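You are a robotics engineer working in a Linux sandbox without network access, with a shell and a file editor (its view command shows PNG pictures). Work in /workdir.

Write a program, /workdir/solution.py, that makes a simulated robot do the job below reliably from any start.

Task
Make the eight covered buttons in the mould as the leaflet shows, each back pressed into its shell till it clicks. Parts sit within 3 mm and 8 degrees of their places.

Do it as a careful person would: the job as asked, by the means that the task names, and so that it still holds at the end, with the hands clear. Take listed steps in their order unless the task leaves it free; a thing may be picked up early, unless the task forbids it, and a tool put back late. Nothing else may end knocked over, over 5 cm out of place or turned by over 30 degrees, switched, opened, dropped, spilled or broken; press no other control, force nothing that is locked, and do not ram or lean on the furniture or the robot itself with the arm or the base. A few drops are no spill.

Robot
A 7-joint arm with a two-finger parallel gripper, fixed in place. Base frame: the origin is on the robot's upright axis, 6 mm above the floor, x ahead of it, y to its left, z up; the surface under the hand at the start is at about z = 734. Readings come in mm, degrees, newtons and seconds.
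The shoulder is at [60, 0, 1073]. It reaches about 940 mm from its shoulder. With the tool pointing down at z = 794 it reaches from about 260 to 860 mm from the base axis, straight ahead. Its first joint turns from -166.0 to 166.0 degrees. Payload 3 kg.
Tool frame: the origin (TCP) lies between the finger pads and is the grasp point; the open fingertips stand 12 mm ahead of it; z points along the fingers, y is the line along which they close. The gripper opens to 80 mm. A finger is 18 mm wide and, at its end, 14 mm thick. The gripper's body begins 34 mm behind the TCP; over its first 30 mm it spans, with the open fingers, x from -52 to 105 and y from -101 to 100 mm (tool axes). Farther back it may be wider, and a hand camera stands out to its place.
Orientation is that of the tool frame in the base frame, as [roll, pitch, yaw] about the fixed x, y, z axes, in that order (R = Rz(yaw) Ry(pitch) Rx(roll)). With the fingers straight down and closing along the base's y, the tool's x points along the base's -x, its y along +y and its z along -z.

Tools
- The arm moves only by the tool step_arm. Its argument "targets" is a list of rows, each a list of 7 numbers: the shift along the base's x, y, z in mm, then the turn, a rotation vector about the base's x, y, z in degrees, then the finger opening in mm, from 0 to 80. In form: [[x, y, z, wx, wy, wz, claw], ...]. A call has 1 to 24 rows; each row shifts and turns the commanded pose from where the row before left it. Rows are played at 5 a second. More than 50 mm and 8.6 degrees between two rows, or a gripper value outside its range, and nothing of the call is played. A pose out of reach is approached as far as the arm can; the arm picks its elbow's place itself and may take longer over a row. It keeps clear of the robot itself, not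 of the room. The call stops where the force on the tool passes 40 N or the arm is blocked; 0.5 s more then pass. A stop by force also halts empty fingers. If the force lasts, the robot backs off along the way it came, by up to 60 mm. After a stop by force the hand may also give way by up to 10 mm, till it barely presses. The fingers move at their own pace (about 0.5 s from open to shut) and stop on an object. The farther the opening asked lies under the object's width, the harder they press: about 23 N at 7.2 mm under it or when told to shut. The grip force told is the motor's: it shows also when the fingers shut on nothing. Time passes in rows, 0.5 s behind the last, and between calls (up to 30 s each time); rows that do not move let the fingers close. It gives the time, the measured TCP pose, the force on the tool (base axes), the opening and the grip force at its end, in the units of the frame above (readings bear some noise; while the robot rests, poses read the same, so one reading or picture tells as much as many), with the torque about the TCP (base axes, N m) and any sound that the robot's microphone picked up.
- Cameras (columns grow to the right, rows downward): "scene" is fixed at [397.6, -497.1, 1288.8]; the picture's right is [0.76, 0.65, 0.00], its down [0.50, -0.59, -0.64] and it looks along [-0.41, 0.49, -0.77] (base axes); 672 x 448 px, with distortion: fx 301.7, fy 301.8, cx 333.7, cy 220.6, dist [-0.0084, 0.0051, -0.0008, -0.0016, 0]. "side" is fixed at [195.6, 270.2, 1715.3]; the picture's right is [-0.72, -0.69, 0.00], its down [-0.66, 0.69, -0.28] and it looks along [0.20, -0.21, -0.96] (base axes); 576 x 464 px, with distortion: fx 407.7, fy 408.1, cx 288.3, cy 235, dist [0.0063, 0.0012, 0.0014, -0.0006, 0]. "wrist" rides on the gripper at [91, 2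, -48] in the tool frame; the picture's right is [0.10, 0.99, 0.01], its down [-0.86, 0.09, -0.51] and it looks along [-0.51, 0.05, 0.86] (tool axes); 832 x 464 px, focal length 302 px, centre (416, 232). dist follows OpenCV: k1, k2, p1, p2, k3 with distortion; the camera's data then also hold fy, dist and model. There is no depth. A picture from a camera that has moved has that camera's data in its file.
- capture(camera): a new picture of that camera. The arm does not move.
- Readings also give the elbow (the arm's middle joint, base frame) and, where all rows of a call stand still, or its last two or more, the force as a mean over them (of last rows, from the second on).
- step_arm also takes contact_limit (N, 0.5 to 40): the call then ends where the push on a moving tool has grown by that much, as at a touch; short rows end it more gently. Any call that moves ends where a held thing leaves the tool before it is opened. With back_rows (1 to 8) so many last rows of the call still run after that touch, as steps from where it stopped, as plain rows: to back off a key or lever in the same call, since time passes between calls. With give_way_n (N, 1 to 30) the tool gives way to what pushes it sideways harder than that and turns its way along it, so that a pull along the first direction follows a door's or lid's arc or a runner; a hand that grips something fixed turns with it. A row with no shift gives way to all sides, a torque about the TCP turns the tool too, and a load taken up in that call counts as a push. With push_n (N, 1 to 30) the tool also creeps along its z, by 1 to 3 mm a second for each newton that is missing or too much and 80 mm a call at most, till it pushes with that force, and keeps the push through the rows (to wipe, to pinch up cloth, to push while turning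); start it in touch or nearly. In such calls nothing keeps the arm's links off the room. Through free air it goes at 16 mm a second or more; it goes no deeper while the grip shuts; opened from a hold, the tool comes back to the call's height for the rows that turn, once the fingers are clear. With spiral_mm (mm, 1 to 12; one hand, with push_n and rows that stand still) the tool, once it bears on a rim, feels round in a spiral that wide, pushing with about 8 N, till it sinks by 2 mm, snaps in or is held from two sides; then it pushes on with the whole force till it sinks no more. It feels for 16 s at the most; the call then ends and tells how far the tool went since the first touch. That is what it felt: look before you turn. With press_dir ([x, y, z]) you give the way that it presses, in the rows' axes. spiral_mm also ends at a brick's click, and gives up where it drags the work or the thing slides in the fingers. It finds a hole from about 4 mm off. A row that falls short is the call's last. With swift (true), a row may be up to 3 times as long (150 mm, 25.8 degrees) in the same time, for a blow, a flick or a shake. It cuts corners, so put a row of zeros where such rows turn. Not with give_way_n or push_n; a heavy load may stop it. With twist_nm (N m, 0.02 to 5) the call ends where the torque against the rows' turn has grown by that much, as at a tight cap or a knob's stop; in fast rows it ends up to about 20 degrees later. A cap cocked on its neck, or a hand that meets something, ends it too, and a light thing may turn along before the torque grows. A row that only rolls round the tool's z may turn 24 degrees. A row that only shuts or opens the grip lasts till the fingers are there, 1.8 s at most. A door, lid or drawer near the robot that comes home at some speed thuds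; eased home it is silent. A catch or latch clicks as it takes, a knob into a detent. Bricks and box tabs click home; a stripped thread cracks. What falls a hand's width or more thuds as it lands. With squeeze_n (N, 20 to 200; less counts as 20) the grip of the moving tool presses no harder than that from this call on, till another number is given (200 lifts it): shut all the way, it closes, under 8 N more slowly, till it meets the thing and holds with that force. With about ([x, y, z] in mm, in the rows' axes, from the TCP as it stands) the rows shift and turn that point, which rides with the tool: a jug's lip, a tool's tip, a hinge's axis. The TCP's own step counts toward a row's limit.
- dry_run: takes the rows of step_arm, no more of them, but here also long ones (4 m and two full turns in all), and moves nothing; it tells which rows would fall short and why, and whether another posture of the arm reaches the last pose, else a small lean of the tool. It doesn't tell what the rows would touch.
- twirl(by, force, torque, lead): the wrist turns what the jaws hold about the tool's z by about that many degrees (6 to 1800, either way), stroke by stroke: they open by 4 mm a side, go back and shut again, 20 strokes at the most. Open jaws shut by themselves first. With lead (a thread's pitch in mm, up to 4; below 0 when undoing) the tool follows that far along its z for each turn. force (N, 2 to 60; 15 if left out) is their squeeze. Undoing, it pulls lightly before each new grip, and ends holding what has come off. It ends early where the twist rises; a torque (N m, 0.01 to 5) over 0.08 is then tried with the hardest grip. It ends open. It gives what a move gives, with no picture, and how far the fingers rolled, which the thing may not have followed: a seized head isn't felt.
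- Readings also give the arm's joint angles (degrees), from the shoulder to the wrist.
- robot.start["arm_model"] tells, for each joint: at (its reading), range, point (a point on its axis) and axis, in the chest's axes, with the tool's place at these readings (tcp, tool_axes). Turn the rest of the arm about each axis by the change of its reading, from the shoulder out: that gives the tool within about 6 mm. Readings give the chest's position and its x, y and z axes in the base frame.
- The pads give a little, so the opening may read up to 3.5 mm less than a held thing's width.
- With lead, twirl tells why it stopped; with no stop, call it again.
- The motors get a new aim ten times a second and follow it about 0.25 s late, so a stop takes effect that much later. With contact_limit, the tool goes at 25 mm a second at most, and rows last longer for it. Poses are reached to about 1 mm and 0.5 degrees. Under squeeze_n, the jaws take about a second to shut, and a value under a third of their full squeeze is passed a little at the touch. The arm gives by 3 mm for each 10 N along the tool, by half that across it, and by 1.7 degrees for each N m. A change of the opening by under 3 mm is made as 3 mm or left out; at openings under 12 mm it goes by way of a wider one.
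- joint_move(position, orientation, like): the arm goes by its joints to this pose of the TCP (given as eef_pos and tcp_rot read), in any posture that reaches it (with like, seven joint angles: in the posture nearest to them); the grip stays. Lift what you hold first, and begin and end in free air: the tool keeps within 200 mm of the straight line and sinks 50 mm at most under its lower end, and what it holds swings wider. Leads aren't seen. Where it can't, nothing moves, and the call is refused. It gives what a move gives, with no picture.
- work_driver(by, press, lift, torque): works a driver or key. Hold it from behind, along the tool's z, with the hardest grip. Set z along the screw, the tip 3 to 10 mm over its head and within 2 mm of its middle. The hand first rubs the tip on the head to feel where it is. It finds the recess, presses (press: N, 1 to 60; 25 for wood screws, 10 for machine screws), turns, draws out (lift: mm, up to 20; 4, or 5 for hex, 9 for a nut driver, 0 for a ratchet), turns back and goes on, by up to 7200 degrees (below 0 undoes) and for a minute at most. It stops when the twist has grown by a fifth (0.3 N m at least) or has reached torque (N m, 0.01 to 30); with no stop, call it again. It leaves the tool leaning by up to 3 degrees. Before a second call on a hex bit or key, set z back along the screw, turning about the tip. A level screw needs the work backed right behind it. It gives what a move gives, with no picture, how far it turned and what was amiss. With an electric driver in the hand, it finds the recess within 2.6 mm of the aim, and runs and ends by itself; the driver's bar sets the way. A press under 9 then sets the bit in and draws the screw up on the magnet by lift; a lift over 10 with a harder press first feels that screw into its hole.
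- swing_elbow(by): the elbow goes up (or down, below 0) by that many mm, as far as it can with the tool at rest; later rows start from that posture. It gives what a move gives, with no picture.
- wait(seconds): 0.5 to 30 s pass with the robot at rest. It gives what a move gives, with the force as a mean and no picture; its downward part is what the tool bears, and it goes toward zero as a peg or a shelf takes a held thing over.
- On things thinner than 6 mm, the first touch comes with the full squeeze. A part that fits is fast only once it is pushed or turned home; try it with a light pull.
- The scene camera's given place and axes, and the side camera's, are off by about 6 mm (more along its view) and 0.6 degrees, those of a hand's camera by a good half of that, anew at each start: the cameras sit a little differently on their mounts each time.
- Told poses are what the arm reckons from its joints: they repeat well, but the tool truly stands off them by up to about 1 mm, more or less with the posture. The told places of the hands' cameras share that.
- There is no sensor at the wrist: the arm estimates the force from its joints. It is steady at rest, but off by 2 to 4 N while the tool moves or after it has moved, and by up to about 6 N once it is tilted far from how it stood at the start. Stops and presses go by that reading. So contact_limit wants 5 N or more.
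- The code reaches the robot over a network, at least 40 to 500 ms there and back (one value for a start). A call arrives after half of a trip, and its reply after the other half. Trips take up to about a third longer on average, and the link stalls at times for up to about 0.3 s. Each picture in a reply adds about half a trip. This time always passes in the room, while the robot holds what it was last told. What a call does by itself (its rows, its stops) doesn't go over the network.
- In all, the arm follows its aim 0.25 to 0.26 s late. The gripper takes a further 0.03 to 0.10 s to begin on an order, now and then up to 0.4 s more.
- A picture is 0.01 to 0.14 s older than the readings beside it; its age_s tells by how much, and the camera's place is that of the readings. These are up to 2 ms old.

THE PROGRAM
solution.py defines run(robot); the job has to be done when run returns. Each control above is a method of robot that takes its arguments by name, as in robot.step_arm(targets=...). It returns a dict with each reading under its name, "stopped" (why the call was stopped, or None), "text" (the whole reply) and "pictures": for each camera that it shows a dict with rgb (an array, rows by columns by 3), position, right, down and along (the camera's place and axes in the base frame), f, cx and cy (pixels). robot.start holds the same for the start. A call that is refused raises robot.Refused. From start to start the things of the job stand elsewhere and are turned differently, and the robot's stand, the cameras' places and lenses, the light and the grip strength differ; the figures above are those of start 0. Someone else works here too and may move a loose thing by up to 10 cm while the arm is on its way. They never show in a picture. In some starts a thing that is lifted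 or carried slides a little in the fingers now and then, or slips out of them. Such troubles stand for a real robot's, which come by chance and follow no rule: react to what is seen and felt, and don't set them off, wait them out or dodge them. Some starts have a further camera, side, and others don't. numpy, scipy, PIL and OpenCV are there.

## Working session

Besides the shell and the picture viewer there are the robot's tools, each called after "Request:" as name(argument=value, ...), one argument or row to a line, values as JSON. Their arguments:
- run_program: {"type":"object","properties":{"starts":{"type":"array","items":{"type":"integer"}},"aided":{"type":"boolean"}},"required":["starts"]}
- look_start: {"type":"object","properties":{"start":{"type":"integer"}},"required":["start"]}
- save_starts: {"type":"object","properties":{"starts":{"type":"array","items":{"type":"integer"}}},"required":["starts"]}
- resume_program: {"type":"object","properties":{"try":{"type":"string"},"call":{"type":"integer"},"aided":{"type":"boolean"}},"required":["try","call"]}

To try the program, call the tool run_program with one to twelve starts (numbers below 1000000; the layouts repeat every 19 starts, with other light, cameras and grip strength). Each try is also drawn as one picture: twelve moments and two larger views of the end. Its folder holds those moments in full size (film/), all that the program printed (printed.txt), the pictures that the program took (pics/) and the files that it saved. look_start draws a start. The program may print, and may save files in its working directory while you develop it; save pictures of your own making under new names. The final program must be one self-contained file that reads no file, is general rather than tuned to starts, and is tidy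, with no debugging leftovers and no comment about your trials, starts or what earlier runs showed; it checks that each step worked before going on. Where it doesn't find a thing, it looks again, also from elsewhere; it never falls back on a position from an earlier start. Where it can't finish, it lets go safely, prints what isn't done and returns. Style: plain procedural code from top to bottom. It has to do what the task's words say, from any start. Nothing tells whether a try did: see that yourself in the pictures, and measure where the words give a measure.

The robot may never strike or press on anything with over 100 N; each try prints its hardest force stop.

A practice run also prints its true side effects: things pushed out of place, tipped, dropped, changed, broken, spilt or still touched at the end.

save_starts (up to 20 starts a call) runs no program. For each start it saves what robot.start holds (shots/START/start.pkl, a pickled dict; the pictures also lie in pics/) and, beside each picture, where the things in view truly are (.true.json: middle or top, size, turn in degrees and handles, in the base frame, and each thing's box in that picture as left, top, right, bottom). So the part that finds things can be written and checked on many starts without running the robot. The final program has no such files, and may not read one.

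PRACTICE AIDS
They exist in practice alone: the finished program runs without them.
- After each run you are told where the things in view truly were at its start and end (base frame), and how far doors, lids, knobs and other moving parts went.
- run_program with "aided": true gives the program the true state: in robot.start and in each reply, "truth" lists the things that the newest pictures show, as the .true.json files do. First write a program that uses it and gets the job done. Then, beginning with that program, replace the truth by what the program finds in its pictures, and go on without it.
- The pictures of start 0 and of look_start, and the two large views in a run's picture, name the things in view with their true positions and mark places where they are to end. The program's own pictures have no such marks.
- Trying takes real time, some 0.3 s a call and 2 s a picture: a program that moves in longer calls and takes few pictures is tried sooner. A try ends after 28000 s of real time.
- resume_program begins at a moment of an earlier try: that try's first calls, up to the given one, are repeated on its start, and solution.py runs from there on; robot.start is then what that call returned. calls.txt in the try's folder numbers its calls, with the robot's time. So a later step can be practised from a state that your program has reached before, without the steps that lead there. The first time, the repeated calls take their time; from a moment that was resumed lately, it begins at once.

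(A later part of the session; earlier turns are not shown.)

View /workdir/end037.png

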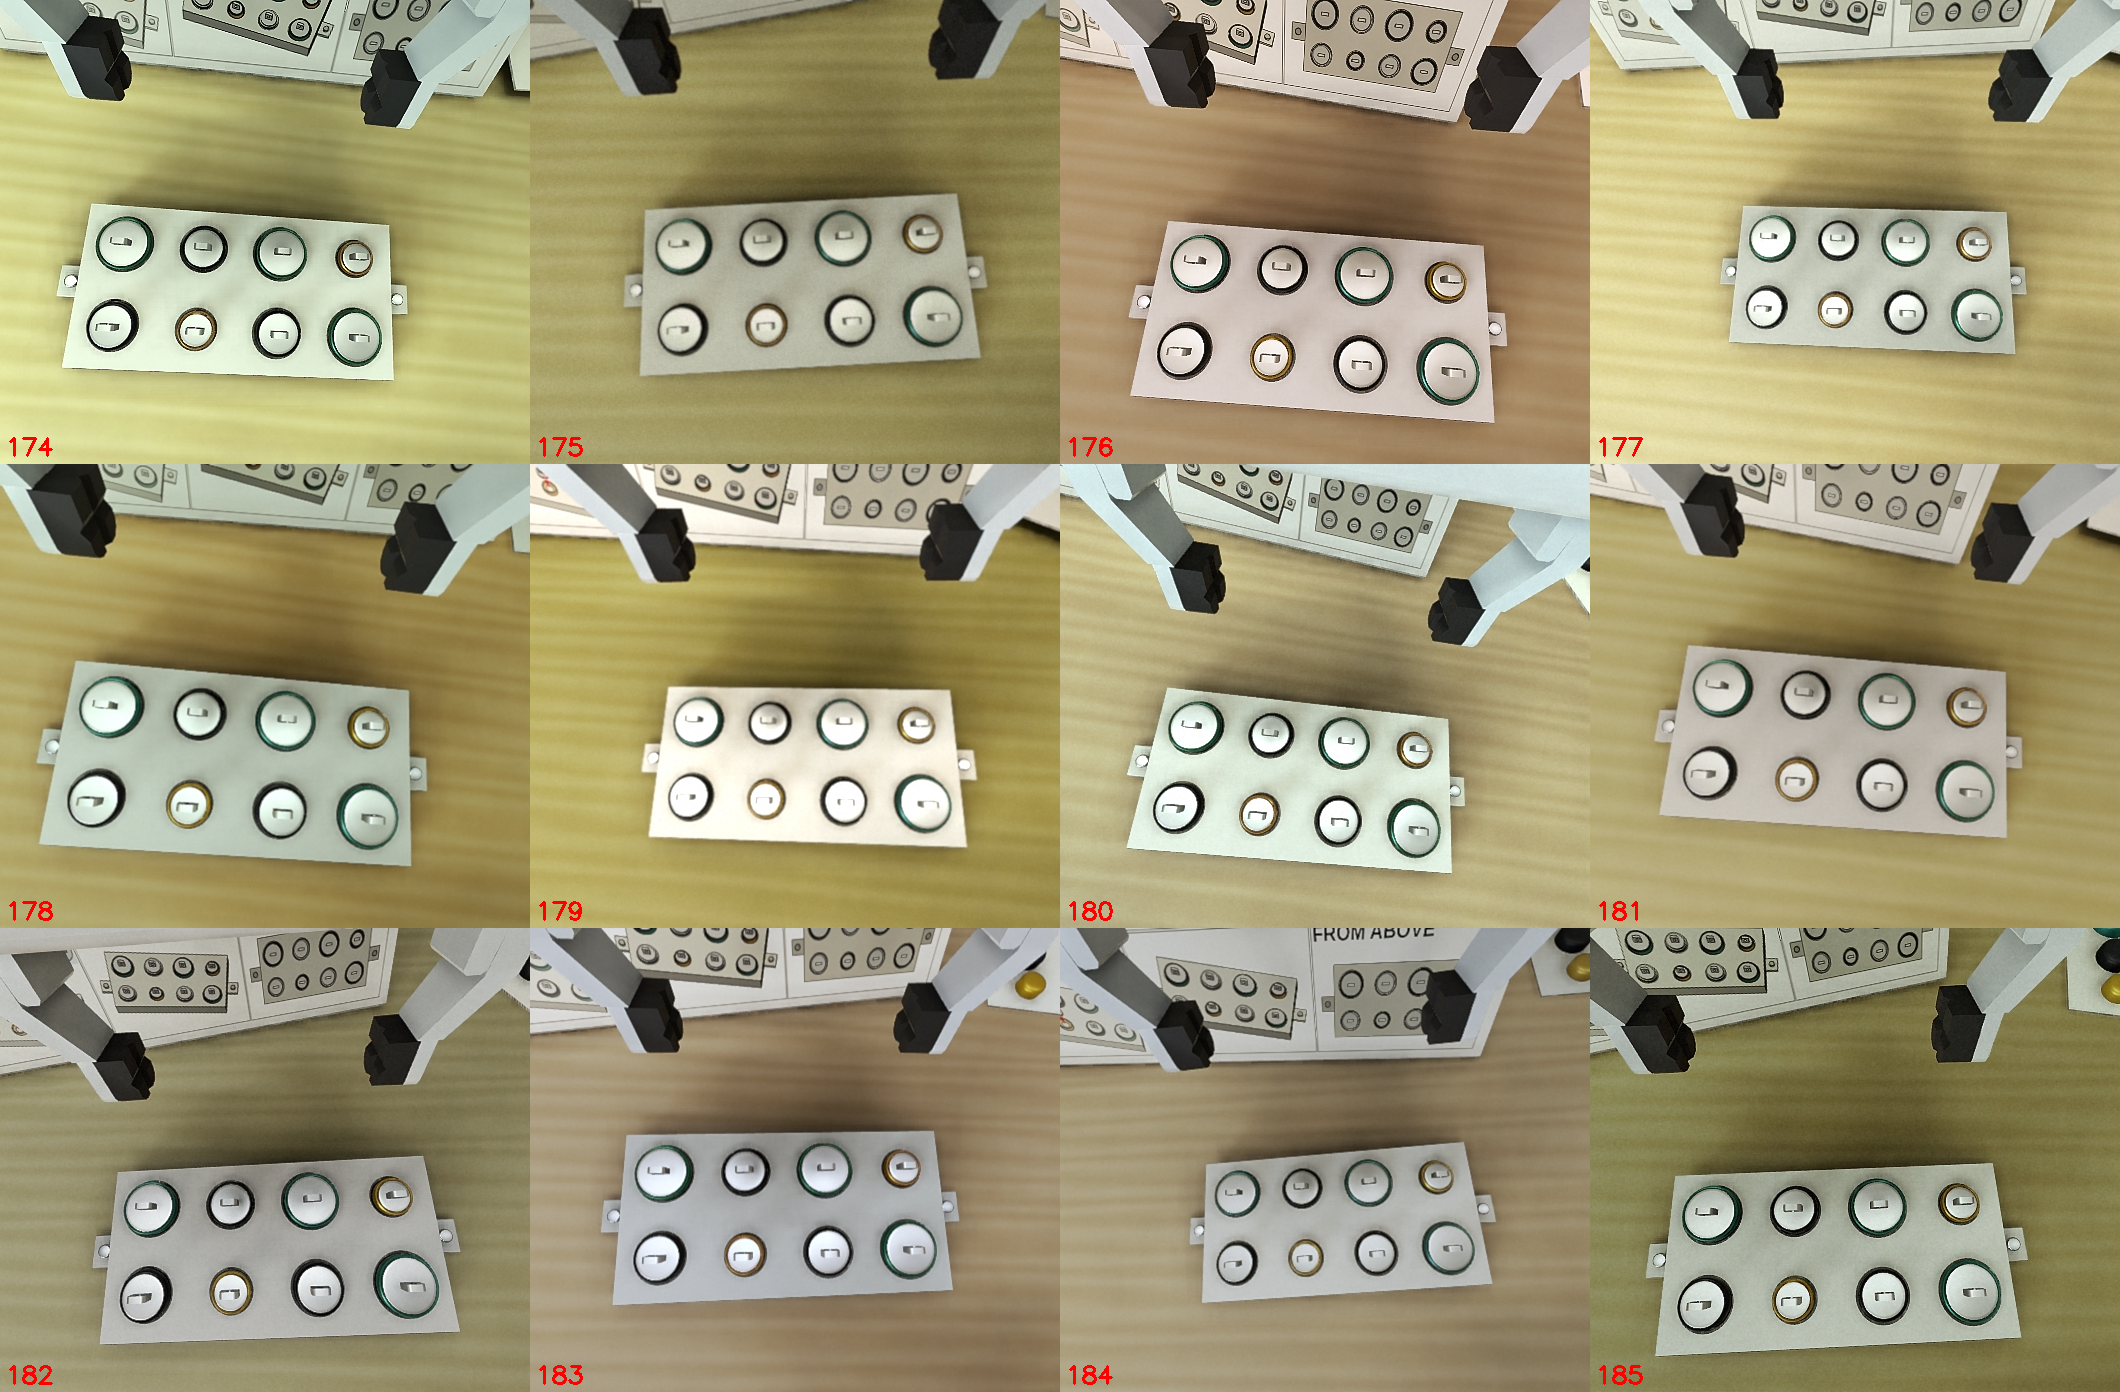

